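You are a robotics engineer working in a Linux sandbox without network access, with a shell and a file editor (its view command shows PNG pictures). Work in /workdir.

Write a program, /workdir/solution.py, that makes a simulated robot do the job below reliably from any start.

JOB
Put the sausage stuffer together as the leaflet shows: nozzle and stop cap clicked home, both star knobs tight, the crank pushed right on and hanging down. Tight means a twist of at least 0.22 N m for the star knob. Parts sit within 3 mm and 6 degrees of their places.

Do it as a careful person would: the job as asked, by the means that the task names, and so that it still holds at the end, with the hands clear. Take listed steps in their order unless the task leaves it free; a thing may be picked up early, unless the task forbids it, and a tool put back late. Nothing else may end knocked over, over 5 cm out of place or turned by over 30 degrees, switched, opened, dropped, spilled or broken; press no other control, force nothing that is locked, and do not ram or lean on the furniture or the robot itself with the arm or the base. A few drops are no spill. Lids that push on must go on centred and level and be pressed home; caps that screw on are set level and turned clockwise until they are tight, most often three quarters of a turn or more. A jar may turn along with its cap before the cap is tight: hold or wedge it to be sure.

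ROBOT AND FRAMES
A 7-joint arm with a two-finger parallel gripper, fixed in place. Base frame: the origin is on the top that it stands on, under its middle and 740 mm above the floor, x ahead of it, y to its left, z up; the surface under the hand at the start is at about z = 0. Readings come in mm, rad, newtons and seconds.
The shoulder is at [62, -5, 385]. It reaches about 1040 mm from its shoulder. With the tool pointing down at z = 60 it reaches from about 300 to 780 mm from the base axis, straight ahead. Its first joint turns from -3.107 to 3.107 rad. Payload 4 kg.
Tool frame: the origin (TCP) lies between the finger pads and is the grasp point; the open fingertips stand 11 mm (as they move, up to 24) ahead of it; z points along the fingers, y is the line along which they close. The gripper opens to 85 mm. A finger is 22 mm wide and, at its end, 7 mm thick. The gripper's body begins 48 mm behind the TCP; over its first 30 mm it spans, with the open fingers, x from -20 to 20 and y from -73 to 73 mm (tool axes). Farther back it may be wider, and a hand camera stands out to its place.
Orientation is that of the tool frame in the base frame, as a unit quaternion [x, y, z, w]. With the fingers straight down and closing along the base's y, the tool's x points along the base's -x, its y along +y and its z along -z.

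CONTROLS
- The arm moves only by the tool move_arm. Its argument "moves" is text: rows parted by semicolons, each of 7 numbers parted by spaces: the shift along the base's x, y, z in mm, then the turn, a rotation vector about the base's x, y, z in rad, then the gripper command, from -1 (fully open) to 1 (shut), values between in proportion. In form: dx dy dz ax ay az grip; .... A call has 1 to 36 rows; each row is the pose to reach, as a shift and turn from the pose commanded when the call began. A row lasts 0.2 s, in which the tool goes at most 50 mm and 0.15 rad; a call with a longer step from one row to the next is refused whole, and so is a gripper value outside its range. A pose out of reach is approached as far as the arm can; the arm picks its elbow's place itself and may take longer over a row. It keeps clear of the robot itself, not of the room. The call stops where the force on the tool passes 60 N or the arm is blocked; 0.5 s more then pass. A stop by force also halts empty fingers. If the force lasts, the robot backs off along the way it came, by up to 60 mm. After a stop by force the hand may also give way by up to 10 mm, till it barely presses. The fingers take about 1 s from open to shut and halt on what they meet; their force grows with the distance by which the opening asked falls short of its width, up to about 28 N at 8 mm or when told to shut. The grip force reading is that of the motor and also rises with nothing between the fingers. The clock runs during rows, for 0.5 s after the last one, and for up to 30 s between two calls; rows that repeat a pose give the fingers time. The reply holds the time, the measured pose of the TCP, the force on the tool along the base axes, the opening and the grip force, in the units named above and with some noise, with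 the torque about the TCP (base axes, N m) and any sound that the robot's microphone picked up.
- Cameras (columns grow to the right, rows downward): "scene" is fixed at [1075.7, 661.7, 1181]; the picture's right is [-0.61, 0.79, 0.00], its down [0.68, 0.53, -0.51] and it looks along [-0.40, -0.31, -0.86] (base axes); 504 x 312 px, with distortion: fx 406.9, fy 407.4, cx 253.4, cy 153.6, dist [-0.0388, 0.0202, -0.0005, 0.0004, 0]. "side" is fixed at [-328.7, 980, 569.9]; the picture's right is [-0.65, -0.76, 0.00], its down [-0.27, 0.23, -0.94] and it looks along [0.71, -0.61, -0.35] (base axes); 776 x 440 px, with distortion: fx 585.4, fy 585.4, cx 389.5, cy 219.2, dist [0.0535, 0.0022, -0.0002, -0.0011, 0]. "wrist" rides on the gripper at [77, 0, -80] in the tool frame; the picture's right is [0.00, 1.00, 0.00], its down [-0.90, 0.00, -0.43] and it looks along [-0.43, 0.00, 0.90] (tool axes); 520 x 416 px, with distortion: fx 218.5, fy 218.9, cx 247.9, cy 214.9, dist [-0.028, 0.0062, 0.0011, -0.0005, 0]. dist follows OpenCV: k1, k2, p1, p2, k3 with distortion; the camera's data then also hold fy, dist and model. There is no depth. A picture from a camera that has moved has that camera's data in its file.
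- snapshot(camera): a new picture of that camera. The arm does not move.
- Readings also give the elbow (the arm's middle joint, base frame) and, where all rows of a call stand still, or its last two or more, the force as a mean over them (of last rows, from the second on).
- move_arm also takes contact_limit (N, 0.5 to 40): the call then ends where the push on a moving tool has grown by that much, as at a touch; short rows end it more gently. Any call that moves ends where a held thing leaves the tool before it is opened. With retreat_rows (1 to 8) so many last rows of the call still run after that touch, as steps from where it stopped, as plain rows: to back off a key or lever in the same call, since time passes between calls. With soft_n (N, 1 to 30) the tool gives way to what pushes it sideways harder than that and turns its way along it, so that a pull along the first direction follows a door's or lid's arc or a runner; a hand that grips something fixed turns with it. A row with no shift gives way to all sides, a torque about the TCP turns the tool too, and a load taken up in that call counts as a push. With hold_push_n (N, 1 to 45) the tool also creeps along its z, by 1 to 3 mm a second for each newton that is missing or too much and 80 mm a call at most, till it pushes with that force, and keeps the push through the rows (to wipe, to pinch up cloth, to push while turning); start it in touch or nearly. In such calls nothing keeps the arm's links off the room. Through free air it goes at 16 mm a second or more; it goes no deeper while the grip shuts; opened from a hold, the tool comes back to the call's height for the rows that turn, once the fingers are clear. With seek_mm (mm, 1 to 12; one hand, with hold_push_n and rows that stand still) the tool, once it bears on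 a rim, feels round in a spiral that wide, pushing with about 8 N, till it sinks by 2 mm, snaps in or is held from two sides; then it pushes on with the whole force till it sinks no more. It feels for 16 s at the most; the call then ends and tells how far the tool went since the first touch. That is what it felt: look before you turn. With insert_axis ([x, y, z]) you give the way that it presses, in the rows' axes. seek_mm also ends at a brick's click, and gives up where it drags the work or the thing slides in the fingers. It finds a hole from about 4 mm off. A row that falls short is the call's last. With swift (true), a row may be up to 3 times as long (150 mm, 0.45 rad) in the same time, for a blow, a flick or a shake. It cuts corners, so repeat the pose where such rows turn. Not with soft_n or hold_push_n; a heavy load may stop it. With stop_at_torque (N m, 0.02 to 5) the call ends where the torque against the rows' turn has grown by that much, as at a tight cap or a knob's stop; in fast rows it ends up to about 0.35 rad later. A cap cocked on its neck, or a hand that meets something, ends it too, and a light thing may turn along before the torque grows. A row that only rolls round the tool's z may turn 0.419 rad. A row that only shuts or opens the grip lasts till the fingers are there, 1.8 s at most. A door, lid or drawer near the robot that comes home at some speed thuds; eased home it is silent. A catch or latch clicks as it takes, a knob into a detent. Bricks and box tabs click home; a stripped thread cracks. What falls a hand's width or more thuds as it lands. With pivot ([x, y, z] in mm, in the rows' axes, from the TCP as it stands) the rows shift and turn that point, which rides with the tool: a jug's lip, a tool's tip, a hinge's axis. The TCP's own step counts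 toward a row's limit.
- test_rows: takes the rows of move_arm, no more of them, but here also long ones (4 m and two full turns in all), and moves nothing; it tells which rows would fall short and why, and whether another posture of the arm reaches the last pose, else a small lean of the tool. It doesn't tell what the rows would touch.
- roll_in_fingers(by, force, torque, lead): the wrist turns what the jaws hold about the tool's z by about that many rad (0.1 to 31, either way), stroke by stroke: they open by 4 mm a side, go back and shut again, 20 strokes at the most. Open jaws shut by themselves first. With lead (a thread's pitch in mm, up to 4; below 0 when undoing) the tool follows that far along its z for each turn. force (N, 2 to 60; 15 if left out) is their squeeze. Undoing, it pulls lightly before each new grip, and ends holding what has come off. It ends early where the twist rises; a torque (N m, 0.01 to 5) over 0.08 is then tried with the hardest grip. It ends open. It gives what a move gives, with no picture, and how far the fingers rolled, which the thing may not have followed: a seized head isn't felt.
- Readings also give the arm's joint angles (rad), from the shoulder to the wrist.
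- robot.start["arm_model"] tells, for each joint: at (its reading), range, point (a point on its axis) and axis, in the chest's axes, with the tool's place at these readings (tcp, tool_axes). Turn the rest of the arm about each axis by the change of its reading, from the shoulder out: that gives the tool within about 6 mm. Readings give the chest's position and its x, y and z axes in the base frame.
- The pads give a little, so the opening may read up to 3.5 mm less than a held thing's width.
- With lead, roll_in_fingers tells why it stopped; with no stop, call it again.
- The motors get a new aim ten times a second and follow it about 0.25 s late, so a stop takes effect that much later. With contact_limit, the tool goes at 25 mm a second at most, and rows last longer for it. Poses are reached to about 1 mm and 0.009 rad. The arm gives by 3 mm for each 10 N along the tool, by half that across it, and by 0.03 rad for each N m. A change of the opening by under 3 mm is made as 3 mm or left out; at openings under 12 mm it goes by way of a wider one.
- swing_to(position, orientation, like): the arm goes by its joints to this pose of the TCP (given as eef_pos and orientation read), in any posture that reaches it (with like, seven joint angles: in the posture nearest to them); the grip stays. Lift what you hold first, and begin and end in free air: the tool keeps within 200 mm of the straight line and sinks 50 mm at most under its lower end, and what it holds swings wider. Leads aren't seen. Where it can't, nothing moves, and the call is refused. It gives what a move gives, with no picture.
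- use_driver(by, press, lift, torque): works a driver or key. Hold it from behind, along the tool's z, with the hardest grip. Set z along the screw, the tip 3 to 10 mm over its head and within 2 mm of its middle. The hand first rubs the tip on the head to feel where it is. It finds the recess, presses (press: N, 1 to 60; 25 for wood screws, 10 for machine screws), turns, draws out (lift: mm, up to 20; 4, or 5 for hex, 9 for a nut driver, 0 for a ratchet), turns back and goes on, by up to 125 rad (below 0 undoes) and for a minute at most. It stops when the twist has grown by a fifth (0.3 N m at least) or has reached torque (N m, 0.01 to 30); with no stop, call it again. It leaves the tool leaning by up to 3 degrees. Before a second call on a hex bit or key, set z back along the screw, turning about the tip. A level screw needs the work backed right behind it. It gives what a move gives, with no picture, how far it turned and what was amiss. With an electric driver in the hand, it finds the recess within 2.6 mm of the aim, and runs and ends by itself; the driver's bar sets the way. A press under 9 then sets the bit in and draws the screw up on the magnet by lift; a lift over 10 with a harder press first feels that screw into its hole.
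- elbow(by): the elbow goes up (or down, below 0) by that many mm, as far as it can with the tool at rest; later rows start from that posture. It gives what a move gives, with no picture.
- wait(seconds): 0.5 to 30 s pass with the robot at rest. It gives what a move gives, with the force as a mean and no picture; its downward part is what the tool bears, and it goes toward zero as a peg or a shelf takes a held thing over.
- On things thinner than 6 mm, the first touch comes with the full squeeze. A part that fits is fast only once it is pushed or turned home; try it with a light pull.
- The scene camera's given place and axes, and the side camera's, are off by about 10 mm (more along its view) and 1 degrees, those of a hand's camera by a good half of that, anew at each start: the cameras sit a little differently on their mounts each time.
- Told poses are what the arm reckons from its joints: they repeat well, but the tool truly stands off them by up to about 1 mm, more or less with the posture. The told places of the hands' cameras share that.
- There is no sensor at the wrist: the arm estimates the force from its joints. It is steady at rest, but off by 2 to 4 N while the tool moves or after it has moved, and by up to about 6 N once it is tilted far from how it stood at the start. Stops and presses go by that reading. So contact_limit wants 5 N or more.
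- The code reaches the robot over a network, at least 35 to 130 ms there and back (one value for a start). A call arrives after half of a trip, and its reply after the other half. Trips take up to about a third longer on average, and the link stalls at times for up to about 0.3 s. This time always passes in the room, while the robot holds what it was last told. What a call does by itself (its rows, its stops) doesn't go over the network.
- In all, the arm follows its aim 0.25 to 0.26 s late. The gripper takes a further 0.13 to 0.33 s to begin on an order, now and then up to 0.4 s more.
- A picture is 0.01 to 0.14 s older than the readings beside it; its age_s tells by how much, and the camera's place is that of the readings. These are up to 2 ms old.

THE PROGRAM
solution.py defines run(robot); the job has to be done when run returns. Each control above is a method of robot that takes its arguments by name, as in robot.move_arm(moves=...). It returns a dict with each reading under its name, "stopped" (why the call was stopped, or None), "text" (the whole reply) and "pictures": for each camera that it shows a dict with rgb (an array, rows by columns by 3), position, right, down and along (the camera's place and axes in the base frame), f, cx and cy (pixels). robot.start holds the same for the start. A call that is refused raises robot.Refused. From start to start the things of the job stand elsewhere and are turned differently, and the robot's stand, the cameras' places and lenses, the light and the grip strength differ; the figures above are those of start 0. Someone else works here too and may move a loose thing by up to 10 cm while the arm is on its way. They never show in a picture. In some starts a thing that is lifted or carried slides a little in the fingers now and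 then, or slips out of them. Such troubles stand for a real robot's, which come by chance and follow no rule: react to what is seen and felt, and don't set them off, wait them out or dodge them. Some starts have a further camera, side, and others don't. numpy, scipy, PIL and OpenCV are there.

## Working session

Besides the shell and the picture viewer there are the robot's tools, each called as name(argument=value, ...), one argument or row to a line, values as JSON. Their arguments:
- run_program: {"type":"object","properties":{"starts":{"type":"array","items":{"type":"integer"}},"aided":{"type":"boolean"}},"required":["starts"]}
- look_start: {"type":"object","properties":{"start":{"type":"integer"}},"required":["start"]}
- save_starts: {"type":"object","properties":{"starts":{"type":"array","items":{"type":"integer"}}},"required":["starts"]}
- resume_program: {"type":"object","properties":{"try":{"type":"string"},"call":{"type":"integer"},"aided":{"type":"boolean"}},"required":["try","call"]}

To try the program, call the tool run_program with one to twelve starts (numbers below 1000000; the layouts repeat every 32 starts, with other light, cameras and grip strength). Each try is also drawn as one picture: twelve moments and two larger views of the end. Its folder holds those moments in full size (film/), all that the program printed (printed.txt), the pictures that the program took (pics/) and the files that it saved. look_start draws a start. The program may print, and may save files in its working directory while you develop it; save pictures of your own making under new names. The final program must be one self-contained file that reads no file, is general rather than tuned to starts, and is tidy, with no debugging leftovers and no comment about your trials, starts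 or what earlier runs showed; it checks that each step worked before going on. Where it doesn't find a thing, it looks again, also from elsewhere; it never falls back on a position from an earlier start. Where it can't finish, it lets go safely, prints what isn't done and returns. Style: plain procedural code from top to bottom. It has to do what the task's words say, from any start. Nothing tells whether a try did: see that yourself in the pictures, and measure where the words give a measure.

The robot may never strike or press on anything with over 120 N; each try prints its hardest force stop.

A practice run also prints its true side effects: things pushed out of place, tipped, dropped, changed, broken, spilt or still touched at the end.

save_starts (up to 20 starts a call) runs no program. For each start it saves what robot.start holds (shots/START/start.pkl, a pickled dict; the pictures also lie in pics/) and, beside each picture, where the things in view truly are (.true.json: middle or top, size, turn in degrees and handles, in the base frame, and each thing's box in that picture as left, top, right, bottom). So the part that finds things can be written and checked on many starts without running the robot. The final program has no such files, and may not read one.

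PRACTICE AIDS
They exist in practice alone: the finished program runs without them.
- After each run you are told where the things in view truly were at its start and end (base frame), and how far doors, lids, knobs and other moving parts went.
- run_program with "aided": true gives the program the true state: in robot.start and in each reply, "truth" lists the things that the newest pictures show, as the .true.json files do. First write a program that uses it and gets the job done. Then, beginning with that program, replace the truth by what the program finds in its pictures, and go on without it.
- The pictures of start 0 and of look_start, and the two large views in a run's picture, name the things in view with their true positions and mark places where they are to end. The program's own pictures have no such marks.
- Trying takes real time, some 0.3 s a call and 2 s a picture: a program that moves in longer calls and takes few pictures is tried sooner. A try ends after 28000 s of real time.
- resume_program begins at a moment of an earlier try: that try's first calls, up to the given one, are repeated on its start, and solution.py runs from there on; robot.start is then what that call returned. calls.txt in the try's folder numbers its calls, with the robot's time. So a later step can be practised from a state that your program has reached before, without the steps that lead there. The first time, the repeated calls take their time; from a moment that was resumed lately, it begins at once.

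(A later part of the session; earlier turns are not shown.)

```bash
cd /workdir && cat src/e_*.py src/g_*.py
```

```text
# ---------------------------------------------------------------------------
# Finding things: colours at a few telling points first, then the outline
# ---------------------------------------------------------------------------

# Mean and spread of log(red / green), log(blue / green) and log(brightness), each less that of the bench.
COLOURS = {"bench": [(0, 0.01, -0.1), (0.06, 0.05, 0.3)], "pale": [(0.18, -0.15, 0.2), (0.08, 0.08, 0.32)],
           "dark": [(0.16, -0.11, -0.95), (0.13, 0.1, 0.3)], "red": [(1.1, -0.18, 0), (0.3, 0.15, 0.45)],
           "wood": [(0.33, -0.48, 0.3), (0.12, 0.14, 0.25)], "brown": [(0.55, -0.46, -0.4), (0.16, 0.16, 0.33)]}


def colour_maps(view):
    """For each colour, how likely each pixel is to have it."""
    if "colours" not in view:
        logs = np.log(cv2.GaussianBlur(view["image"], (0, 0), 0.6) + 6)
        hue = np.stack([logs[..., 0] - logs[..., 1], logs[..., 2] - logs[..., 1], logs.max(2)], -1)
        blue = (hue[..., 1] - hue[..., 0] > 0.14) & (hue[..., 2] > 4) & ~view["hand"]
        hue -= np.median(hue[blue], 0) if blue.sum() > 500 else [-0.19, 0.12, 5]
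        odds = np.array([(1 + np.sum(((hue - mean) / spread) ** 2, 2) / 8) ** -5.5 / np.prod(spread) ** 0.5
                         for mean, spread in COLOURS.values()], np.float32)
        view["colours"] = dict(zip(COLOURS, odds / odds.sum(0)))
    return view["colours"]


def colour_at(views, colours, points):
    """How likely points in the room have one of the colours: a mean over the views that show them."""
    total, count = np.full(points.shape[:-1], 0.03), np.full(points.shape[:-1], 0.1)
    for view in views:
        P = apply(inv(view["camera"]), points)
        uv = project(view, P).astype(np.float32)
        shown = cv2.remap((~view["hand"]).astype(np.float32), uv, None, cv2.INTER_NEAREST) * (P[..., 2] > 20)
        total += shown * cv2.remap(sum(colour_maps(view)[c] for c in colours.split()), uv, None, cv2.INTER_LINEAR)
        count += shown
    return total / count


def colour_match(shape, T, views, others=()):
    """How well a shape's colours suit the pictures at pose T, and the share of it that they can show."""
    shares, facing = [], 0
    for view in views:
        C = inv(view["camera"]) @ T
        index = np.flatnonzero((np.sum(unit(inv(C)[:3, 3] - shape["skin"]) * shape["normals"], 1) > 0.35)
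                               & (shape["colours"] != "any"))
        index = index[::1 + len(index) // 200]
        facing += len(index)
        P = apply(C, shape["skin"][index])
        seen = in_sight(view, P) & ~hidden(P, np.concatenate([apply(C, shape["triangles"]), covering(view, others)]))
        pixels = project(view, P[seen]).round().astype(int)
        shares += [colour_maps(view)[colour][v, u] for colour, (u, v) in zip(shape["colours"][index[seen]], pixels)]
    return np.sum(shares) / (len(shares) + 1), len(shares) / (facing + 1)


def search(pattern, views, middle, reach, height):
    """Poses within reach of the middle at which the colours suit a pattern of probes, with scores, the best first."""
    step, turns, probes = pattern
    span = int(max(norm(points, axis=1).max() for _, _, points in probes) / step) + 2
    ticks = np.arange(-span - reach // step, span + reach // step + 1) * step
    x, y = np.meshgrid(middle[0] + ticks, middle[1] + ticks, indexing="ij")
    layers = [colour_at(views, colours, np.stack([x, y, 0 * x + z + height], -1)).ravel() for colours, z, _ in probes]
    cells = np.flatnonzero((np.hypot(x - middle[0], y - middle[1]).ravel() <= reach) & (layers[0] > 0.15))
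    best, best_yaw = np.zeros(x.size), np.zeros(x.size)
    for yaw in np.arange(turns) * 2 * np.pi / turns:
        left, score = cells, np.ones(len(cells))
        for layer, (_, _, points) in zip(layers, probes):
            offsets = (points @ turn(yaw * Z)[:2, :2].T / step).round().astype(int) @ [len(ticks), 1]
            share = layer[left[:, None] + offsets].mean(1)
            left, score = left[share > 0.12], (score * share)[share > 0.12]
        best_yaw[left[score > best[left]]] = yaw
        best[left] = np.maximum(best[left], score)
    found, x, y = [], x.ravel(), y.ravel()
    while len(found) < 4 and best.max() > 0:
        k = best.argmax()
        found.append((best[k] ** (1 / len(probes)), shift(0, 0, height) @ standing(x[k], y[k], best_yaw[k])))
        best[np.hypot(x - x[k], y - y[k]) < 25] = 0
    return found


def spots(*places):
    return np.array(places, float)


def along(corners):
    """Points along a closed outline."""
    return np.concatenate([corners + (np.roll(corners, -1, 0) - corners) * t for t in np.arange(6) / 6])


# Grid step, number of turns to try, and groups of (colours, height, points). The first group holds the origin.
PROBES = {
    "base": (4, 60, [("dark", 52, circle(4, n=6)), ("pale", 52, circle(26, n=12)),
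                     ("pale", 5, along(rectangle(-86, 86, -81, 51))), ("bench", 0, along(rectangle(-105, 105, -100, 70))),
                     ("pale", 5, spots((-80, -75), (80, -75), (-60, -75), (60, -75))),
                     ("bench", 0, spots((-80, 72), (80, 72), (-60, 72), (60, 72)))]),
    "barrel": (2, 1, [("bench dark", 99, circle(30, n=12)), ("pale", 99, circle(43.5)), ("bench dark", 99, circle(37)),
                      ("bench", 99, circle(51))]),
    "piston": (3, 1, [("pale dark", 22, circle(5, n=6)), ("pale", 20, circle(22)), ("pale", 20, circle(34)),
                      ("bench", 8, circle(50))]),
    "bridge": (3, 60, [("red dark", 44, circle(3, n=6)), ("red", 44, circle(12, 2, n=8)),
                       ("red", 7, along(rectangle(-72, -40, -9, 9))), ("red", 7, along(rectangle(40, 72, -9, 9))),
                       ("pale", 32, spots(*[(12, -y) for y in range(22, 66, 4)])),
                       ("bench", 4, along(rectangle(-88, 88, -24, 24)))]),
    "knob": (2, 1, [("dark", 27, circle(6, n=6)), ("dark", 27, circle(14)), ("bench", 20, circle(25))]),
    "cap": (2, 1, [("dark", 20, circle(3, n=6)), ("dark", 18, circle(9)), ("bench", 16, circle(17))]),
    "crank": (2, 72, [("pale dark bench", 18, spots((0, 0))), ("pale", 18, along(rectangle(-8, 8, -8, 8))),
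                      ("pale", 6, along(rectangle(-4, 4, -50, -18))), ("brown", 45, circle(5, 0, -65, 6)),
                      ("bench", 6, along(rectangle(-17, 17, -82, 18)))]),
    "nozzle": (3, 72, [("pale", 32, circle(4, n=6)), ("pale", 32, spots(*[(0, -y) for y in range(8, 92, 6)])),
                       ("pale", 32, spots((0, 4), (0, 21))), ("wood", 10, along(rectangle(-18, 18, -80, 10))),
                       ("bench", 26, spots((-8, -102), (0, -102), (8, -102), (-8, 33), (0, 33), (8, 33)))]),
    "pin": (2, 48, [("red", 8, spots((0, -4), (0, -9), (0, -14), (3, -9), (-3, -9))),
                    ("pale dark", 7, spots(*[(0, y) for y in range(5, 32, 3)])), ("bench", 6, circle(17, 0, -9))]),
    "block": (3, 24, [("wood brown dark", 40, spots((0, 0))), ("wood", 40, along(rectangle(-19, 19, -19, 19))),
                      ("wood", 40, circle(10, n=8)), ("bench", 30, along(rectangle(-34, 34, -34, 34)))]),
    "rest": (3, 60, [("wood pale", 5, spots((0, 0))), ("wood brown", 5, spots(*[(x, y) for x in (-19, 19) for y in (-20, 0, 20)])),
                     ("wood", 26, rectangle(-19, 19, -37, 37)), ("bench", 5, along(rectangle(-33, 33, -58, 58)))]),
    "leaflet": (6, 120, [("pale", 12, spots((0, 5))), ("bench", 0, np.c_[-200:201:40, [-9] * 11]),
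                         ("pale", 14, np.c_[-200:201:40, [6] * 11]), ("pale wood", 90, spots((-200, 49), (200, 49))),
                         ("bench", 40, spots((-222, 20), (222, 20)))]),
}
ON_BENCH, ROUGHLY = [4, 4, 0.5, 0.003, 0.003, 0.1], [8, 8, 8, 0.02, 0.02, 0.08]
ANYHOW = [4, 4, 2, 0.08, 0.08, 0.1]


def make_probes(shape, T):
    """A pattern of probes for a shape that lies at pose T, and the shape's pose in that pattern."""
    points = apply(T, shape["skin"])
    tree = cKDTree(points[:, :2])
    top = np.array([points[near, 2].max() for near in tree.query_ball_point(points[:, :2], 2)])
    shown = (points[:, 2] > top - 3) & (shape["normals"] @ T[2, :3] > 0.7)
    kinds = [(colour.replace("any", "pale dark"), round(z / 12)) for colour, z in zip(shape["colours"], points[:, 2])]
    groups = [(kind[0], points[shown & [other == kind for other in kinds]]) for kind in sorted(set(kinds))]
    groups = sorted((group for group in groups if len(group[1]) > 0.08 * shown.sum()), key=lambda group: -len(group[1]))
    grid = np.mgrid[-200:200:2, -200:200:2].reshape(2, -1).T
    gap, nearest = tree.query(grid)
    groups.append(("bench wood", np.c_[grid, top[nearest]][np.abs(gap - 7) < 1]))
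    first = groups[0][1]
    origin = first[norm(first - first.mean(0), axis=1).argmin()] * [1, 1, 0]
    probes = [(colours, P[:, 2].mean(), (P - origin)[::1 + len(P) // 24, :2]) for colours, P in groups]
    return (2, 60, probes), shift(*-origin) @ T


def locate(job, name, views, middle, reach, leeway):
    """The poses near the middle at which a thing may lie on the bench, with their merits, the best first.

    With the leeway ANYHOW the thing may have fallen, and the outline counts for more than the colours."""
    shape, patterns, fitted = SHAPES[name], [(PROBES[name], LYING.get(name, SAME))], []
    power, reaches, turns = 2, (6, 4, 3, 2), 4 if name == "knob" else 1
    if leeway is ANYHOW:
        power, reaches, turns = 0.5, (10, 6, 4, 3, 2), {"pin": 16, "knob": 8, "cap": 8, "barrel": 2}.get(name, 1)
        patterns += [make_probes(shape, T) for T in TIPPED.get(name, [])]
    for pattern, lies in patterns:
        found = search(pattern, views, middle, reach, job["bench"])
        for score, place in [option for option in found if option[0] > 0.8 * found[0][0]]:
            guesses = [place @ turn(2 * np.pi * k / turns * Z) @ lies for k in range(turns)]
            T, support = max((fit_pose(shape, T, views, leeway, shift(*apply(T, shape["skin"]).mean(0)), reaches=reaches)
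                              for T in guesses), key=lambda option: option[1])
            fitted.append((score ** power * support, T))
    return sorted(fitted, key=lambda pair: -pair[0])


def calibrate(job, views):
    """From views all round the base: where the camera truly sits on the hand, and where the base stands."""
    base = job["things"]["base"]
    found = [(view, locate(job, "base", [view], base[:2, 3], 70, ROUGHLY)) for view in views]
    seen = [(view, inv(view["camera"]) @ poses[0][1]) for view, poses in found if poses and poses[0][0] > 0.15]
    if len(seen) < 3:
        raise Trouble("the base shows in too few pictures")
    base = standing(*base[:2, 3], heading(seen[0][0]["camera"] @ seen[0][1]))
    corners = np.c_[rectangle(-90, 90, -90, 60), np.zeros(4)]

    def misfit(x):
        gaps = [apply(view["told"] @ twist(x[:6]) @ T, corners) - apply(base @ twist(x[6:]), corners) for view, T in seen]
        return np.r_[np.ravel(gaps), x / [10, 10, 10, 0.02, 0.02, 0.02, 50, 50, 1, 0.002, 0.002, 0.2]]

    x = least_squares(misfit, np.zeros(12), loss="soft_l1", x_scale=np.tile([1, 1, 1, 0.003, 0.003, 0.003], 2)).x
    x, support = fit_outline(SHAPES["base"], views,
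                             lambda x, view: inv(view["told"] @ twist(x[:6])) @ base @ twist(x[6:]),
                             [10, 10, 10, 0.02, 0.02, 0.02, 50, 50, 0.3, 1e-4, 1e-4, 0.2], (4, 3, 2, 2), start=x)
    job["mount"], job["things"]["base"] = twist(x[:6]), base @ twist(x[6:])
    job["bench"] = job["things"]["base"][2, 3]
    for view in views:
        place_camera(job, view)
    return support


# ---------------------------------------------------------------------------
# Getting about and looking
# ---------------------------------------------------------------------------

def arrive(job, T):
    """Make up for what the arm sags or was put off its aim by."""
    for _ in range(2):
        if distance(job["tool"], T, 80) > 1.5:
            job["aim"] = job["tool"]
            move(job, T, mm=10, rad=0.04)


def travel(job, T):
    up, across, down = route(job, T)
    room, pace = obstacles(job, job["held"]), 22 if job["held"] else 40
    for leg in (up, *[across[i:i + 4] for i in range(0, len(across), 4)], down):
        way = [job["aim"], *leg]
        if not np.allclose(way, way[0], atol=1e-4) and not move(job, *leg, mm=22 if leg is down else pace):
            passed = np.argmin([distance(place, job["tool"], 200) for place in way])
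            move(job, *way[max(passed - 1, 0)::-1], mm=22)
            job["barred"].append(T)
            raise Trouble("the arm did not get through")
        if slack(job, room, job["aim"], job["opening"], carried_points(job)) > 15:
            raise_elbow(job)
    arrive(job, T)


def viewpoint(job, target, far, lean, roll):
    """The tool's pose for a picture of the target."""
    bearing = np.arctan2(*(target - job["shoulder"])[1::-1])
    R = (turn(bearing * Z) @ turn([*lean, 0]) @ turn(roll * Z) @ DOWN)[:3, :3]
    return pose(target - R @ (far * CAMERA[:3, :3] @ unit(np.array([0, -0.15, 1])) + CAMERA[:3, 3]), R)


def look_at(job, target, far, lean=(0, 0), roll=0, name=None):
    """Take a picture of the target (on the named thing), with the tool leaning and rolled as given if there is room."""
    room, screens, options = obstacles(job, job["held"]), obstacles(job, job["held"], name)["tree"], []
    for aside, ahead, more_roll, farther in product((0, -0.3, 0.3, -0.6, 0.6), (0, -0.2, 0.2, -0.4, 0.4, -0.6, -0.8),
                                                    (0, -0.8, 0.8, -1.6, 1.6, -2.4, 2.4), (0, 90, 180)):
        T = viewpoint(job, target, far + farther, np.add(lean, (aside, ahead)), roll + more_roll)
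        sight = target + unit((T @ CAMERA)[:3, 3] - target) * np.arange(40, far, 15)[:, None]
        screened = name and screens.query(sight, distance_upper_bound=20)[0].min() < 20
        options.append((1.5 * aside ** 2 + ahead ** 2 + 0.1 * more_roll ** 2 + farther / 200 + bool(screened), T))
    for _, T in sorted(options, key=lambda option: option[0]):
        if posture(job, T)[1] > 0.25 and slack(job, room, T, job["opening"]) > 20 and not barred(job, T):
            travel(job, T)
            return take_picture(job)
    raise Trouble("no place to look from")


def on_base(job, x, y, z=0):
    return apply(job["things"]["base"], np.array([x, y, z], float))


def points_of(job, name):
    return apply(job["things"][name], shape_of(name)["skin"])


def middle_of(job, name):
    points = points_of(job, name)
    return (points.min(0) + points.max(0)) / 2


def loose_parts(job):
    return [name for name in STEPS if name in job["things"] and name not in job["done"] and name != job["held"]]


def find_base(job):
    """Roughly place the base from the first pictures, or else from more that are taken on the spot."""
    views = [place_camera(job, make_view(picture)) for picture in job["robot"].start["pictures"].values()]
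    way = np.sign(job["reply"]["joint angles"][6])
    for _ in range(3):
        found = [option for view in views for option in locate(job, "base", [view], (400, 0), 700, ROUGHLY)]
        merit, T = max(found, key=lambda option: option[0], default=(0, None))
        if merit > 0.15:
            return standing(*T[:2, 3], heading(T))
        move(job, job["aim"] @ turn(1.7 * way * Z))
        views = [take_picture(job)]
    raise Trouble("the stuffer's base is not to be seen")


def sightings(job, name, views, middle, reach, leeway):
    """Poses within reach of the middle, on the bench and where nothing else stands, at which the pictures show a thing."""
    taken, found = obstacles(job, name, "rest")["tree"], []
    for merit, T in locate(job, name.split()[0], views, middle[:2], reach, leeway):
        points = apply(T, shape_of(name)["skin"])
        x, y, _ = apply(inv(job["things"]["base"]), points.mean(0))
        if abs(x) < 620 and -250 < y < 400 and np.mean(taken.query(points)[0] < 4) < 0.3:
            found.append((merit, T, points.mean(0)))
    return found


def survey(job):
    """Find the base, calibrate the hand's camera on it, and find everything else."""
    base = find_base(job)
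    job["things"] = {"base": base, "stand": SAME, "leaflet": base @ shift(0, 170, 0), "unseen": base}
    views = [look_at(job, on_base(job, 0, -30), 480)]
    for lean, roll in (((0, -0.4), -2.5), ((0.35, 0), -1.4), ((0, 0.15), 0), ((-0.35, 0), 1.4), ((0, -0.1), 2.5)):
        views.append(look_at(job, on_base(job, 0, -15, 60), 360, lean, roll))
    views += [look_at(job, on_base(job, x, -60), 450) for x in (-300, 300)]
    calibrate(job, views)
    job["survey"] = views
    del job["things"]["unseen"]
    for name in ["leaflet", "block", "rest", *STEPS]:
        middle, reach = (on_base(job, 0, 210), 200) if name == "leaflet" else (on_base(job, 0, 0), 560)
        found = sightings(job, name, views, middle, reach, ON_BENCH)
        if found and found[0][0] > (0.14 if name in STEPS else 0.1):
            job["things"][name] = found[0][1]
    for name in STEPS:
        if name not in job["things"]:
            with suppress(Trouble):
                look_for(job, name)


def views_round(job, place, far, lean, name=None):
    return [look_at(job, place, far, (side * lean, 0), -side, name) for side in (1, 0, -1)]


def look_closely(job, name, T, middle):
    """Enter a thing's pose if pictures from nearby bear out that it lies about at pose T, whichever way up."""
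    job["things"][name] = T
    size = norm(points_of(job, name) - middle, axis=1).max()
    views = views_round(job, middle, 190 + size, 0.55, name)
    del job["things"][name]
    T, support = fit_pose(shape_of(name), T, views, ANYHOW, shift(*middle), reaches=(10, 6, 4, 3, 2))
    found = [(support * colour_match(shape_of(name), T, views)[0] ** 0.5, T, middle)]
    merit, T, _ = max(found + sightings(job, name, views, middle, int(15 + size), ANYHOW), key=lambda option: option[0])
    if merit > 0.32:
        job["things"][name] = T
    return merit > 0.32


def look_for(job, name):
    """Find a thing anew: first round where it was last, then all over the bench."""
    places, tried = [on_base(job, x, -30) for x in (0, -330, 330)], []
    if name in job["things"]:
        places.insert(0, middle_of(job, name) * [1, 1, 0])
        del job["things"][name]
    for place in places:
        for merit, T, middle in sightings(job, name, views_round(job, place, 400, 0.3), place, 320, ANYHOW)[:3]:
            if merit > 0.26 and all(norm(middle - other) > 30 for other in tried):
                if look_closely(job, name, T, middle):
                    return
                tried.append(middle)
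    raise Trouble("the %s is not to be seen" % name)


def in_front(job, name):
    """The things that may hide the named one."""
    return [(shape_of(other), T) for other, T in job["things"].items()
            if other not in (name, "stand") and norm((T - job["things"][name])[:2, 3]) < 300]


def refine(job, name, view, T, leeway, reaches, frame=None):
    """A thing's pose near T as a picture shows it, or None if edges and colours do not bear it out."""
    others = in_front(job, name)
    T, support = fit_pose(shape_of(name), T, [view], leeway, frame, reaches=reaches, others=others)
    match = 0.6 if name == "barrel" else colour_match(shape_of(name), T, [view], others)[0]
    return T if match > 0.35 and support + 0.2 * match > 0.41 else None


def look_over(job, name):
    """Check from above that a part, and whatever else shows, still lies where it did."""
    if name not in job["things"]:
        look_for(job, name)
    view = look_at(job, middle_of(job, name), 340, name=name)
    for other in [other for other in ("block", "rest") if other in job["things"]] + loose_parts(job):
        T = job["things"][other]
        shown = colour_match(shape_of(other), T, [view], in_front(job, other))[1]
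        if shown > 0.7 and norm((T - view["camera"])[:3, 3]) < 550 and refine(job, other, view, T, ON_BENCH, (5, 3)) is None:
            look_for(job, other)


def look_in_hand(job, view):
    """Find how the held part sits in the fingers, if the picture shows that."""
    name, frame = job["held"], view["tool"] @ shift(0, 0, 12)
    job["things"][name] = view["tool"] @ job["in hand"]
    leeway = np.array([2, 2, 2, 0.05, 0.05, 0.03] if name == "barrel" else [2, 0.4, 1, 0.02, 0.05, 0.02])
    for factor, reaches in ((1, (12, 8, 5, 3)), (3, (24, 16, 8, 5, 3))):
        T = refine(job, name, view, job["things"][name], factor * leeway, reaches, frame)
        if T is not None:
            job["in hand"], job["things"][name] = inv(view["tool"]) @ T, T
            return


def stuffer_offset(job, view, name):
    """How far the stuffer seems to stand off its known pose, as the hand's camera sees it from here."""
    base = job["things"]["base"]
    built = joined([(shape_of(other), inv(base) @ job["things"][other]) for other in ["base", *job["done"]] if other != name])
    T, support = fit_pose(built, base, [view], [0.3, 0.3, 0.1, 1e-4, 1e-4, 2e-4], reaches=(4, 3),
                          others=[(shape_of(name), job["things"][name])])
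    return T @ inv(base) if support > 0.3 else SAME


def look_at_seat(job, name):
    """See how far a part that was put on the stuffer is short of its place; if in doubt, from more sides."""
    gap, spin = None, 0.3 if "knob" in name else 0.01
    for roll in (None, -1, 1, 2, -2):
        view = take_picture(job) if roll is None else look_at(job, middle_of(job, name), 260, (-0.4 * np.sign(roll), 0), roll)
        offset = stuffer_offset(job, view, name)
        T = offset @ job["things"][name]
        T = refine(job, name, view, T, [0.7, 0.7, 5, 0.01, 0.01, spin], (9, 6, 3), T)
        if T is not None:
            gap = (inv(offset @ home_of(job, name)) @ T)[2, 3]
            job["things"][name] = backed(inv(offset) @ T, gap if gap < 2 else 0)
            if gap < 2 or roll in (1, 2, -2):
                return gap
    if gap is None:
        look_for(job, name)
        raise Trouble("the %s has not stayed on the stuffer" % name)
    return gap
```

```bash
cd /workdir && cat src/f_*.py
```

```text
# ---------------------------------------------------------------------------
# Room for the hand, and ways through it
# ---------------------------------------------------------------------------

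WORKSPACE = np.array([[-640, -560, 0], [700, 410, 950]])     # about the base; a wall stands behind the leaflet
ALLOWANCE = np.array([1, 1, 2, 2, 2] * 2 + [3, 5, 5, 5, 5, 8])     # mm kept free round each of the hand's boxes
CORNERS = np.array(list(np.ndindex(2, 2, 2)))[:, None]


def shape_of(name):
    return SHAPES[name.split()[0]]


def raised(T, by):
    return shift(0, 0, by) @ T


def backed(T, by):
    return T @ shift(0, 0, -by)


def obstacles(job, *leave_out):
    points = np.concatenate([apply(T, shape_of(name)["skin"]) for name, T in job["things"].items() if name not in leave_out])
    cells, cell_of = np.unique((points / 20).round(), axis=0, return_inverse=True)
    return {"points": points, "cells": cells * 20, "cell of": cell_of.ravel(), "tree": cKDTree(points)}


def hand_corners(opening):
    boxes = hand_boxes(opening)
    return np.where(CORNERS, boxes[:, 0], boxes[:, 1])


def box_gaps(boxes, P):
    return (norm(np.maximum(np.maximum(boxes[:, 0] - P[:, None], P[:, None] - boxes[:, 1]), 0), axis=2) - ALLOWANCE).min(1)


def slack(job, room, T, opening, load=None):
    """Spare room (mm, 30 at most) round the hand and forearm at pose T, and round the points that they carry."""
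    boxes, spare = hand_boxes(opening), [30]
    corners = apply(inv(job["things"]["base"]) @ T, hand_corners(opening))
    spare.append((np.minimum(corners - WORKSPACE[0], WORKSPACE[1] - corners).min(2) - ALLOWANCE).min())
    cells = apply(inv(T), room["cells"])
    near = np.flatnonzero((np.abs(cells - [20, 0, -165]) < [125, 125, 245]).all(1))
    gaps = np.full(len(cells), 99.0)
    gaps[near] = box_gaps(boxes, cells[near])
    close = (gaps < min(gaps.min() + 25, 48))[room["cell of"]]
    spare.append(box_gaps(boxes, apply(inv(T), room["points"][close])).min(initial=30))
    forearm = np.linspace(elbow_at(job, T), backed(T, job["hand length"])[:3, 3], 12)
    spare.append(room["tree"].query(forearm, distance_upper_bound=100)[0].min() - 65)
    spare.append(WORKSPACE[1, 1] - apply(inv(job["things"]["base"]), forearm)[:, 1].max() - 50)
    if load is not None:
        points = apply(T, load)
        spare += [room["tree"].query(points, distance_upper_bound=30)[0].min() - 1, points[:, 2].min() - job["bench"] + 1]
    return min(spare)


def barred(job, T):
    """Whether the arm was once stopped on its way to about this pose."""
    return any(distance(T, other, 100) < 40 for other in job["barred"])


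def strain(job, room, poses, opening):
    """A cost for working at the poses: it grows near joint limits and obstacles, and is endless beyond them."""
    postures = [posture(job, T) for T in poses]
    margin = min(margin for _, margin in postures)
    if margin < 0.12 or np.abs(np.diff([q[6] for q, _ in postures])).max() > 4:
        return np.inf
    spare = 30
    for T in poses:
        spare = min(spare, slack(job, room, T, opening))
        if spare < 0 or barred(job, T):
            return np.inf
    return lean_of(poses[0]) ** 2 + 8 * max(0, 0.5 - margin) ** 2 + 1.5 / (2 + spare) + 0.02 * postures[0][0][6] ** 2


def carried_points(job):
    if job["held"]:
        return apply(job["in hand"], shape_of(job["held"])["skin"][::3])


def exits(job, T):
    """Short ways from pose T to places from which the hand might rise."""
    unwound = turn(0.4 * posture(job, T)[0][6] * Z)
    for roll in (SAME, unwound):
        yield [T, T @ roll]
        yield [T, raised(T @ roll, 60)]
        for back in (50, 110):
            yield [T, backed(T, back), backed(T @ roll, back)]
    for back in (0, 50, 110):
        for side in circle(70, n=8):
            yield [T, backed(T, back), shift(*side, 0) @ backed(T, back)]


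def route(job, B):
    """Legs from the present pose to pose B: out and up, across, down and in.

    The way across is an arc about the arm's first axis, or with a load its chord, which stays over the bench."""
    A, room, load = job["aim"], obstacles(job, job["held"]), carried_points(job)

    def clear(poses, needed):
        fine = subdivide(poses, 12, 0.1)
        postures = [posture(job, T) for T in [poses[0], *fine]]
        return (min(margin for _, margin in postures) > min(0.1, postures[0][1] - 0.02)
                and np.abs(np.diff([q[6] for q, _ in postures])).max() < 4
                and all(slack(job, room, T, job["opening"], load) > needed for T in fine))

    def climb(ways, height, needed):
        while ways:
            low, (joints, margin) = polar(job, ways[0][-1]), posture(job, ways[0][-1])
            over = np.r_[low[:2], max(height, low[2]), low[3:]]
            easy = np.r_[low[0], 450, over[2], 0, 0, low[5] - 0.7 * joints[6]]
            for share in (0, 0.06, 0.12, 0.2, 0.3, 0.45, 0.7, 1):
                way = ways[0] + [from_polar(job, *place) for place in np.linspace(low, over + share * (easy - over), 3)[1:]]
                if posture(job, way[-1])[1] > min(0.2, margin - 0.01) and clear(way, needed):
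                    return way
            del ways[0]

    ends = [slack(job, room, T, job["opening"], load) for T in (A, B)]
    far = distance(A, B, 200) > 40
    for needed in (18, 8, 1):
        ways = [list(exits(job, T)) for T in (A, B)]
        for height in max(A[2, 3], B[2, 3]) + np.arange(0, 391, 30):
            up, down = (climb(way, height, min(needed / 4, end - 1)) for way, end in zip(ways, ends))
            for extra in 2 * np.pi * np.array([0, 1, -1])[:, None] * np.eye(6)[5] if up and down else []:
                arc = [from_polar(job, *place) for place in np.linspace(polar(job, up[-1]), polar(job, down[-1]) + extra, 13)]
                chord = [pose(place, T[:3, :3]) for place, T in zip(np.linspace(arc[0][:3, 3], arc[-1][:3, 3], 13), arc)]
                for across in (chord, arc) if job["held"] else (arc,):
                    if clear(across, needed if far else min(needed, min(ends) - 1)):
                        return up[1:], across[1:] if far else [down[-1]], down[-2::-1]
    job["barred"].append(B)
    raise Trouble("no clear way for the hand")


# ---------------------------------------------------------------------------
# Grasps. Every part goes home along its own -z.
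# ---------------------------------------------------------------------------

def pinch(width, point, depth, yaw, tilt):
    """The tool's pose with the fingertips so deep beyond a point; tilt > 0 leans it to the camera's side."""
    return shift(*point) @ turn(yaw * Z) @ turn(np.radians(tilt) * Y) @ DOWN @ shift(0, 0, depth - fingertip(width))


def low_pinch(width, y, yaw, tilt, height=1.8):
    """The tool's pose for a low thing at y: the fingers' lowest corner stays just over the bench."""
    side = 1 if tilt > 0 else -1
    corner = side * np.interp(abs(tilt), [0, 15, 30, 45, 60], [11, 9, 3.5, 0, -3])
    point = apply(standing(0, y, yaw), np.array([corner, 0, height]))
    return pinch(width, point, 0, yaw, tilt) @ shift(-11 * side, 0, 0)


QUARTER = np.pi / 2
TILTS = (0, -12, 12, -24, 24, -36, 36, -48)
ACROSS, LENGTHWISE, ALL_ROUND = (0, np.pi), (-QUARTER, QUARTER), np.arange(12) * np.pi / 6

# For each part: its place on the base; the way (mm) from first touch to there; the last mm of that, which take a
# push of so many N; its number of like turns; grasps to fit it with, further ones to move it with and ones to press
# it home with, each as (width, tool pose as the part lies, extra cost); and ways to take it if it has fallen over,
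# each as (width, a point in it, how far beside that point, turns of the hand from closing across the part's axis).
PARTS = {
    "nozzle": {"place": shift(0, -82, 26.5) @ FORWARD, "way": 26, "stiff": 10, "push": 26, "turns": 24,
               "fit": [(20, pinch(20, (0, y, 26), depth, yaw, tilt), extra)
                       for y, depth, extra in ((-39, 12, 0), (-39, 7, 0.5), (-64, 7, 0.8), (-80, 6, 1.2))
                       for yaw in (-QUARTER, QUARTER) for tilt in (0, -12, 12, -24, -36)]},
    "pin": {"place": shift(11.8, -69.9, 47.3), "way": 34, "stiff": 8, "push": 12, "turns": 24,
            "fit": [(14.6, low_pinch(14.6, -10, -np.sign(tilt) * QUARTER, tilt), 0.5 * (tilt > -45))
                    for tilt in (-55, -45, -35, -25, 25, 35)],
            "move": [(14.6 + 12 * abs(skew), low_pinch(14.6, -9.3, yaw + skew, tilt, height), 2 * abs(skew) + height / 4)
                     for yaw in (-QUARTER, QUARTER) for skew in (0, -0.3, 0.3, -0.6, 0.6)
                     for tilt in (0, 15, -15, 28, -30, -45) for height in (1.8, 4.5)],
            "press": [(14.6, LYING["pin"] @ pinch(14.6, (0, 0, 12), 6, 0, tilt), 0) for tilt in TILTS[:3]],
            "fallen": [(14.6, (0, 0, 9), 0, ACROSS)]},
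    "barrel": {"place": shift(0, 0, 52), "way": 10, "stiff": 2, "push": 5, "turns": 24,
               "fit": [(7, shift(42.3, 0, 92) @ turn(0.13 * Y) @ pinch(7, (0, 0, 0), 16, yaw, tilt), abs(tilt) / 30)
                       for yaw in (-QUARTER, QUARTER) for tilt in TILTS[:5]],
               "fallen": [(10, (0, 0, z), side, ACROSS) for z in (95.5, 4.5) for side in (-41, 41)]},
    "piston": {"place": shift(0, 0, 52), "way": 100, "stiff": 9, "push": 8, "turns": 24,
               "fit": [(13.6, pinch(13.6, (0, 0, 150), 14, 0, tilt), 0) for tilt in TILTS],
               "fallen": [(13.6, (0, 0, z), 0, ACROSS) for z in (65, 100)]},
    "bridge": {"place": shift(0, 0, 152), "way": 78, "stiff": 7, "push": 8, "turns": 1,
               "fit": [(44, pinch(44, (2, 0, 32), 12, yaw, tilt), 0) for yaw in (-QUARTER, QUARTER) for tilt in TILTS[:7]],
               "move": [(32, pinch(32, (-10, 0, 32), 12, yaw, tilt), 0.3) for yaw in (0, np.pi) for tilt in TILTS],
               "fallen": [(44, (2, -3, 27), 0, ACROSS), (17, (11.9, -40, 27.5), 0, ALL_ROUND)]},
    "knob": {"place": shift(66.1, 0, 159.7), "way": 13.3, "stiff": 10, "push": 5, "turns": 24,
             "fit": [(38, pinch(38, (0, 0, 23), 5.5, QUARTER, 0), 0)],
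             "move": [(38, pinch(38, (0, 0, 23), 7, QUARTER, tilt), 0) for tilt in TILTS],
             "fallen": [(38, (0, 0, 23.5), 0, ALL_ROUND)]},
    "cap": {"place": shift(0, 0, 220.6), "way": 9, "stiff": 6, "push": 16, "turns": 24,
            "fit": [(26, pinch(26, (0, 0, 18), 9, 0, tilt), abs(tilt) / 30) for tilt in TILTS[:3]],
            "move": [(26, pinch(26, (0, 0, 18), 8, 0, tilt), 0) for tilt in TILTS],
            "fallen": [(26, (0, 0, 17), 0, ALL_ROUND)]},
    "crank": {"place": shift(0, 0, 152) @ SHAFT @ shift(0, 0, 49.1), "way": 20.5, "stiff": 14, "push": 22, "turns": 1,
              "fit": [(22.2, low_pinch(22.2, 0, np.sign(tilt) * QUARTER, tilt), 0) for tilt in (-45, -50, -55, -60, -35, -20, 25, 15, 1)],
              "move": [(22, pinch(22, (0, -65, 42), 12, yaw, tilt), 0.3) for yaw in ALL_ROUND for tilt in TILTS]
              + [(22.2, low_pinch(22.2, 0, yaw, tilt), 0) for yaw in (-QUARTER, QUARTER) for tilt in (0, 15, -15, -30)],
              "fallen": [(22, (0, -65, 38), 0, ACROSS), (18, (0, 0, 9), 0, LENGTHWISE)]},
}
STEPS = ["nozzle", "pin", "barrel", "piston", "bridge", "knob 1", "knob 2", "cap", "crank"]


def part_of(name):
    return PARTS[name.split()[0]]


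def lying(name):
    return LYING.get(name.split()[0], SAME)


def like_turns(name):
    n = part_of(name)["turns"]
    return [turn(2 * np.pi * k / n * Z) for k in range(n)]


def best_pick(job, room, name, P, width, G):
    """The easiest way to take a part at pose P with grasp G or a like one: (cost, that grasp, opening)."""
    best = (np.inf, G, width)
    for S in like_turns(name):
        T = P @ S @ G
        if lean_of(T) ** 2 < min(best[0], 1.2):
            for spare, extra in ((22, 0), (9, 0.5)):
                cost = extra + strain(job, room, [T, backed(T, 35), backed(T, 70), raised(T, 50), raised(T, 120)], width + spare)
                best = min(best, (cost, S @ G, width + spare), key=lambda option: option[0])
                if cost < np.inf:
                    break
    return best


def home_of(job, name):
    return job["things"]["base"] @ turn(np.pi * Z * (name == "knob 2")) @ part_of(name)["place"]


def best_fitting(job, room, name, width, G):
    """The easiest way to bring a part home with grasp G: (cost, the part's pose there)."""
    best, way = (np.inf, None), part_of(name)["way"]
    for S in like_turns(name):
        Q = home_of(job, name) @ S
        T = backed(Q, -8 * (name == "pin")) @ G
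        if lean_of(T) ** 2 < best[0]:
            cost = strain(job, room, [T, backed(Q, -way / 2) @ G, backed(Q, -way - 12) @ G, backed(T, 60)], width + 9)
            best = min(best, (cost, Q), key=lambda option: option[0])
    return best


def grasps_of(name, *uses):
    return [(width, inv(lying(name)) @ G, extra) for use in uses for width, G, extra in part_of(name).get(use, [])]


def fallen_grasps(job, name, P):
    """Grasps, with level fingers, for a part that has fallen over and lies at pose P."""
    for width, point, side, yaws in part_of(name)["fallen"]:
        x, y, z = apply(P, np.array(point, float))
        place = raised(standing(x, y, np.arctan2(P[1, 2], P[0, 2])), job["bench"]) @ shift(0, side, 0)
        for yaw, tilt in product(yaws, (0, -20, 20, -35, 35, -45, 45, -55, 55)):
            G = inv(P) @ place @ low_pinch(width, 0, yaw, tilt, max(1.8, z - job["bench"] - 12))
            if box_gaps(hand_boxes(width + 18), apply(inv(G), shape_of(name)["skin"])).min() > 0:
                yield width, G, 1.5 * abs(np.sin(yaw))


def has_fallen(job, name):
    return "fallen" in part_of(name) and job["things"][name][2, 2] < (-0.8 if name == "pin" else 0.8)


def in_nozzle_lane(job, points):
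    x, y, _ = apply(inv(job["things"]["base"]), points).T
    return (np.abs(x) < 48) & (y < -85) & (y > -235)


def free_spots(job, room, name):
    """Places for a part on the bare bench, the best first: near, in easy reach, off the edge and the part that is due."""
    lattice = np.mgrid[-440:441:20, -180:141:20, 0:1].reshape(3, -1).T.astype(float)
    grid = apply(job["things"]["base"], lattice)
    taken = np.concatenate([room["cells"][room["cells"][:, 2] < 250], grid[in_nozzle_lane(job, grid)]])
    free = cKDTree(taken[:, :2]).query(grid[:, :2])[0]
    bare = np.min([colour_at(job["survey"], "bench", grid[None] + [*side, 0])[0] for side in circle(45, n=4)], 0) > 0.3
    x, y, _ = (grid - job["shoulder"]).T
    worth = (np.minimum(free, 130) - 0.4 * np.maximum(0, np.abs(np.hypot(x, y) - 490) - 70)
             - 100 * np.maximum(0, np.abs(np.arctan2(y, x)) - 1.3) - 0.4 * np.maximum(0, -80 - lattice[:, 1])
             - 0.12 * norm(grid - job["things"][name][:3, 3], axis=1))
    due = STEPS[min(len(job["done"]), len(STEPS) - 1)]
    if due != name and due in job["things"]:
        worth -= 200 * (norm(grid - job["things"][due][:3, 3], axis=1) < 230)
    worth[(free < 45) | ~bare] = -np.inf
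    while worth.max() > -np.inf:
        spot = grid[worth.argmax()]
        yield spot
        worth[norm(grid - spot, axis=1) < 55] = -np.inf


def pick_plans(job, name, *uses):
    """The ways to take a part from where it is, the best first."""
    room, plans, grasps = obstacles(job, name), [], grasps_of(name, *uses)
    if has_fallen(job, name):
        grasps = fallen_grasps(job, name, job["things"][name]) if "move" in uses else []
    for width, G, extra in grasps:
        cost, G, opening = best_pick(job, room, name, job["things"][name], width, G)
        if cost < np.inf:
            plans.append({"cost": cost + extra, "grasp": G, "width": width, "opening": opening})
    return sorted(plans, key=lambda plan: plan["cost"])


def cheapest(plans):
    return min((plan for plan in plans if plan["cost"] < np.inf), key=lambda plan: plan["cost"], default=None)


def plan_fitting(job, name):
    """The best plan to take a part from where it lies and fit it, or None."""
    room, plans = obstacles(job, name), []
    for pick in pick_plans(job, name, "fit"):
        cost, Q = best_fitting(job, room, name, pick["width"], pick["grasp"])
        plans.append({**pick, "cost": pick["cost"] + cost, "to": Q})
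    return cheapest(plans)


def plan_pressing(job, name):
    return cheapest(pick_plans(job, name, "press" if "press" in part_of(name) else "fit"))


def laid(name, lies, width, G):
    """The like pose to lies in which grasp G can lay a part on the bench, with both fingers equally high, or None."""
    Q = min((lies @ S for S in like_turns(name)), key=lambda Q: round(abs((Q @ G)[2, 1]), 3) + ((Q @ G)[2, 2] > 0))
    return Q if lean_of(Q @ G) < 1 and apply(Q @ G, hand_corners(width))[..., 2].min() > -3.5 else None


def refitting_costs(job, name):
    """A function that tells how hard it will be, when a part's turn comes, to take it from a pose and fit it."""
    built = {other: home_of(job, other) for other in STEPS[:STEPS.index(name)]}
    job = {**job, "things": {**job["things"], **built}}
    room, fixed = obstacles(job, name), obstacles(job, *STEPS[STEPS.index(name):])
    fits = [(extra + best_fitting(job, fixed, name, width, G)[0], width, G) for width, G, extra in grasps_of(name, "fit")]
    fits = sorted((option for option in fits if option[0] < np.inf), key=lambda option: option[0])[:6]
    return lambda Q: min((cost + best_pick(job, room, name, Q, width, G)[0] for cost, width, G in fits), default=np.inf)


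def righting_costs(job, name, lies):
    """A function that tells how hard it will be to take a fallen part from a pose and turn it more upright."""
    room = obstacles(job, name)
    better = lying(name) if lies[2, 2] > -0.5 else TIPPED[name.split()[0]][0]
    grasps = [(width, G) for width, G, extra in fallen_grasps(job, name, raised(lies, job["bench"]))
              if extra < 0.1 and laid(name, better, width, G) is not None]
    return lambda Q: min((best_pick(job, room, name, Q, width, G)[0] for width, G in grasps), default=0)


def plan_laying(job, name, picks, lies, cost_after):
    """The best plan to take a part in one of the given ways and lay it down so at a free place, or None."""
    picks = [(pick, laid(name, lies, pick["width"], pick["grasp"])) for pick in picks]
    picks = [(pick, like) for pick, like in picks if like is not None][:8]
    room, skin, plans = obstacles(job, name), apply(lies, shape_of(name)["skin"][::5]), []
    middle = (skin.min(0) + skin.max(0)) / 2 * [1, 1, 0]
    for count, spot in enumerate(free_spots(job, room, name) if picks else []):
        for yaw in ALL_ROUND + count % 2 * np.pi / 12:
            level = shift(*spot) @ turn(yaw * Z) @ shift(*-middle)
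            points = apply(level, skin)
            if room["tree"].query(points)[0].min() < 25 or in_nozzle_lane(job, points).any():
                continue
            after = cost_after(level @ lies)
            for pick, like in picks if after < np.inf else []:
                T = level @ like @ pick["grasp"]
                fall = max(0, job["bench"] + 1.5 - apply(T, hand_corners(pick["width"]))[..., 2].min())
                T = raised(T, fall)
                cost = strain(job, room, [T, backed(T, 70), raised(T, 50), raised(T, 120)], pick["width"] + 22) + fall / 4
                plans.append({**pick, "cost": pick["cost"] + cost + after, "to": T @ inv(pick["grasp"])})
        if count >= 3 and cheapest(plans):
            break
    return cheapest(plans)


def resting(name):
    """How a part is best laid on the bare bench."""
    return TIPPED[name][0] if name == "nozzle" else lying(name)


def plan_placing(job, name, picks):
    """The best plan to lay a part down so that it can be fitted from there, or else stood up from there."""
    plan = plan_laying(job, name, picks, resting(name), refitting_costs(job, name)) if picks else None
    for lies in TIPPED[name.split()[0]] if has_fallen(job, name) else []:
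        plan = plan or plan_laying(job, name, picks, lies, righting_costs(job, name, lies))
    return plan


def plan_moving(job, name):
    return plan_placing(job, name, pick_plans(job, name, "fit", "move"))


def plan_clearing(job, name):
    """The best plan to move a part to any free place."""
    return plan_laying(job, name, pick_plans(job, name, "fit", "move"), resting(name), lambda Q: 0)
```

```bash
cd /workdir && cat src/h_*.py
```

```text
# ---------------------------------------------------------------------------
# Taking parts and putting them down
# ---------------------------------------------------------------------------

def hover(job, name, plan):
    """Bring the open hand before the grasp of a plan."""
    if plan["opening"] < job["opening"]:
        set_opening(job, plan["opening"])
    travel(job, backed(job["things"][name] @ plan["grasp"], 70))
    set_opening(job, plan["opening"])


def approach(job, name, planner):
    """Hover over a loose part, with a plan that a close picture bears out. None if there is no plan."""
    for _ in range(4):
        plan, before = planner(job, name), job["things"][name]
        if plan is None:
            return None
        hover(job, name, plan)
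        T = refine(job, name, take_picture(job), before, ON_BENCH, (12, 8, 5, 3))
        if T is None:
            look_for(job, name)
            continue
        job["things"][name] = T
        spin = turn(heading(inv(before) @ T) * Z) if part_of(name)["turns"] > 1 else SAME
        if distance(before @ spin, T, 40) < 5:
            return {**plan, "grasp": inv(spin) @ plan["grasp"], "to": plan["to"] @ spin}
    raise Trouble("the %s does not stay put" % name)


def grasp(job, name, plan):
    T = job["things"][name] @ plan["grasp"]
    move(job, T, mm=5, contact_limit=10)
    if distance(job["tool"], T, 0) < 4:
        set_opening(job, 0)
        if max(3, 0.6 * plan["width"] - 4) < job["opening"] < plan["width"] + 5:
            job["held"] = name
            job["in hand"] = job["as taken"] = inv(job["tool"]) @ job["things"][name]
            if name == "pin":       # the fingers turn it square to them
                axis, head = job["in hand"][:3, 2], shift(*apply(job["in hand"], 9.5 * Z))
                job["in hand"] = head @ turn(np.cross(axis, unit(axis * [1, 0, 1]))) @ inv(head) @ job["in hand"]
            return
        set_opening(job, plan["opening"])
    move(job, backed(T, 70), mm=15)
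    raise Trouble("the fingers did not close on the %s" % name)


def take(job, name, plan):
    grasp(job, name, plan)
    move(job, raised(job["aim"], 12), mm=4)
    look_in_hand(job, take_picture(job))


def holding_at(job, Q):
    """The tool's pose that brings the held part to pose Q."""
    return Q @ inv(job["in hand"])


def let_go(job, Q, spare=11):
    """Release the held part at pose Q and draw the hand back."""
    job["things"][job["held"]], job["held"] = Q, None
    set_opening(job, job["opening"] + spare)
    job["aim"] = job["tool"]
    move(job, backed(job["aim"], 70), mm=15)


def set_down(job, Q):
    travel(job, raised(holding_at(job, Q), 15))
    look_in_hand(job, take_picture(job))
    move(job, holding_at(job, Q), mm=3, contact_limit=6)
    let_go(job, Q, 18)


def plan_unloading(job):
    """The best plan to lay the held part down, or None."""
    name, picks = job["held"], [{"cost": 0, "grasp": inv(job["in hand"]), "width": job["opening"]}]
    return plan_placing(job, name, picks) or plan_laying(job, name, picks, resting(name), lambda Q: 0)


def put_aside(job, name, planner):
    """Move a part to the free place that the planner finds. False if it finds none."""
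    plan = approach(job, name, planner)
    if plan:
        fallen = has_fallen(job, name)
        take(job, name, plan)
        if distance(job["in hand"], inv(plan["grasp"]), 40) > 6:
            plan = plan_unloading(job) or plan
        set_down(job, plan["to"])
        if fallen:
            look_for(job, name)
    return bool(plan)


def in_the_way(job, name, *planners):
    """A loose part that keeps the planners from a plan for the named one."""
    others = sorted(set(loose_parts(job)) - {name}, key=lambda other: norm(middle_of(job, other) - middle_of(job, name)))
    trial = {**job, "things": dict(job["things"])}
    for other in others:
        del trial["things"][other]
        if any(planner(trial, name) for planner in planners):
            return other
    job["barred"].clear()
    look_for(job, name)
    raise Trouble("the %s cannot be got at" % name)


def shift_part(job, name, depth=2):
    """Put a part aside, and before that whatever is in its way."""
    look_over(job, name)
    if not any(put_aside(job, name, planner) for planner in (plan_moving, plan_clearing)):
        if not depth:
            raise Trouble("the %s cannot be got at" % name)
        shift_part(job, in_the_way(job, name, plan_clearing, plan_moving), depth - 1)
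        shift_part(job, name, depth - 1)


def fetch(job, name):
    """Take a part so that it can be fitted, and return the pose at which it will be home."""
    moves = 0
    for _ in range(8):
        look_over(job, name)
        blocking = [other for other in loose_parts(job) if name == "nozzle" != other
                    and in_nozzle_lane(job, points_of(job, other)).any()]
        for other in blocking:
            shift_part(job, other)
        plan = approach(job, name, plan_fitting)
        if plan:
            take(job, name, plan)
            return plan["to"]
        planners = [plan_moving, plan_clearing][:max(2 - moves, int(has_fallen(job, name)))]
        if any(put_aside(job, name, planner) for planner in planners):
            moves += 1
        else:
            shift_part(job, in_the_way(job, name, plan_fitting, *planners))
            moves = 0
    raise Trouble("the %s cannot be taken so that it fits" % name)


# ---------------------------------------------------------------------------
# Fitting parts
# ---------------------------------------------------------------------------

PITCH = 1.5         # mm, of the knobs' thread
TIGHT = 0.4         # N m


def gap_to(job, Q):
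    """How far the held part is short of pose Q, along its way in."""
    return (inv(Q) @ job["tool"] @ job["in hand"])[2, 3]


def slide(job, Q, gap, limit=8):
    """Move the held part along its way in or out until it is so far short of pose Q, or meets something."""
    move(job, shift(*(gap - gap_to(job, Q)) * Q[:3, 2]) @ job["aim"], mm=2, contact_limit=limit)
    return gap_to(job, Q)


def press(job, Q, force, **options):
    read(job, job["robot"].move_arm(moves=rows_text(job, [job["aim"]] * 10), hold_push_n=force,
                                    insert_axis=(-Q[:3, 2]).tolist(), **options))
    job["aim"] = job["tool"]
    check_hold(job)
    return gap_to(job, Q)


def insert(job, name, Q):
    """Slide the held part into its place as far as it goes without a push."""
    way, stiff = part_of(name)["way"], part_of(name)["stiff"]
    travel(job, holding_at(job, backed(Q, -way - 14)))
    for attempt in range(3):
        view = take_picture(job)
        look_in_hand(job, view)
        if name.split()[0] in ("knob", "cap") and abs((job["in hand"] @ inv(job["as taken"]))[0, 3]) > 2.5:
            raise Trouble("the %s has slid in the fingers" % name)
        seat = stuffer_offset(job, view, name) @ Q
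        T = holding_at(job, backed(seat, -way - 5))
        move(job, T, mm=5, rad=0.03)
        arrive(job, T)
        gap, before = slide(job, seat, stiff), np.inf
        while stiff + 1.5 < gap < before - 1.5 and (attempt or gap < way - 3):
            before, gap = gap, press(job, seat, 10, **{"seek_mm": 3} if attempt else {})
            if stiff + 1.5 < gap < before - 1.5:
                gap = slide(job, seat, stiff)
        if gap <= stiff + 1.5:
            return
        slide(job, seat, way + 14, 25)
    raise Trouble("the %s does not go in" % name)


def screw(job, Q, by):
    """Turn the held knob clockwise by so many rad and let go. True if it became tight on the way."""
    job["things"][job["held"]], job["held"] = Q, None
    place, tight = job["tool"][:2, 3], False
    for _ in range(6):
        if by < 0.5 or tight:
            break
        reply = read(job, job["robot"].roll_in_fingers(by=min(by, 12), force=20, torque=TIGHT, lead=PITCH))
        by, tight = by - reply["fingers rolled"], "rose to the torque" in reply["text"]
        job["aim"], job["grip"] = job["tool"], 1 - job["opening"] / 42.5
        move(job, pose([*place, job["tool"][2, 3]], (turn(heading(job["tool"]) * Z) @ DOWN)[:3, :3]))
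    above = raised(job["aim"], 70)
    move(job, above, mm=15)
    move(job, above @ turn(0.5 * job["reply"]["joint angles"][6] * Z))
    return tight


def drive_home(job, name, Q):
    """Push or screw the held part the last of its way, and let go of it."""
    for more in (0, 9, 18):
        gap = press(job, Q, part_of(name)["push"] + more)
        if norm((inv(Q) @ job["tool"] @ job["in hand"])[:2, 3]) > 4 and not job["snapped"]:
            slide(job, Q, part_of(name)["way"] + 14, 25)
            raise Trouble("the %s has skidded off its place" % name)
        if job["snapped"] or name not in ("nozzle", "cap"):
            break
    press(job, Q, 2)
    if "knob" in name:
        screw(job, Q, max(1, (gap - 0.7) / PITCH * 2 * np.pi))
    else:
        let_go(job, backed(Q, -max(gap, 0)))


def on_its_way_home(job, name):
    if name not in job["things"]:
        return False
    offset = inv(home_of(job, name)) @ job["things"][name]
    return norm(offset[:2, 3]) < 5 and offset[2, 2] > 0.98 and offset[2, 3] < part_of(name)["way"]


def regrasp(job, name):
    """Take hold again of a part that is on the stuffer, and return the pose at which it will be home."""
    plan = plan_pressing(job, name)
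    if plan is None:
        raise Trouble("the %s cannot be got at on the stuffer" % name)
    hover(job, name, plan)
    grasp(job, name, plan)
    return backed(job["things"][name], (inv(home_of(job, name)) @ job["things"][name])[2, 3])


def fit(job, name):
    job["snapped"] = False
    if not on_its_way_home(job, name):
        Q = fetch(job, name)
        insert(job, name, Q)
        if name == "pin":
            let_go(job, backed(Q, -gap_to(job, Q) / 2))
        else:
            drive_home(job, name, Q)
    if look_at_seat(job, name) > 2:
        drive_home(job, name, regrasp(job, name))
        if look_at_seat(job, name) > 3:
            raise Trouble("the %s is not home" % name)
    job["done"].append(name)


def tighten(job, name):
    if not screw(job, regrasp(job, name), 36) or look_at_seat(job, name) > 3:
        raise Trouble("the %s is not tight" % name)


# ---------------------------------------------------------------------------
# The job
# ---------------------------------------------------------------------------

def lower(job):
    """Let the held part down on the spot until it meets something, and release it."""
    move(job, raised(job["aim"], job["bench"] - job["aim"][2, 3]), mm=10, contact_limit=6)
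    let_go(job, job["tool"] @ job["in hand"], 18)


def recover(job):
    """After trouble: end with an empty hand."""
    settle(job, 2)
    job["aim"], name = job["tool"], job["held"]
    if name:
        job["things"][name] = job["tool"] @ job["in hand"]
        if job["opening"] < 3 or on_its_way_home(job, name):
            let_go(job, job["things"][name])
            if not on_its_way_home(job, name):
                look_for(job, name)
        elif plan := plan_unloading(job):
            set_down(job, plan["to"])
        else:
            lower(job)


def keep_trying(job, step, *names):
    for attempt in range(8):
        try:
            if attempt:
                recover(job)
            step(job, *names)
            return True
        except Exception as trouble:
            print("Trouble:", trouble)
    return False


def stand_clear(job):
    recover(job)
    look_at(job, on_base(job, 0, -30, 120), 380)


def run(robot):
    job = start_job(robot)
    tasks = ([(survey,)] + [(fit, name) for name in STEPS[:-2]] + [(tighten, name) for name in ("knob 2", "knob 1") * 2]
             + [(fit, name) for name in STEPS[-2:]])
    while tasks and keep_trying(job, *tasks[0]):
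        del tasks[0]
    if "base" in job["things"] and not keep_trying(job, stand_clear) and job["held"]:
        lower(job)
    if tasks:
        print("Not done:", ", ".join(" ".join([step.__name__, *names]) for step, *names in dict.fromkeys(tasks)))
```

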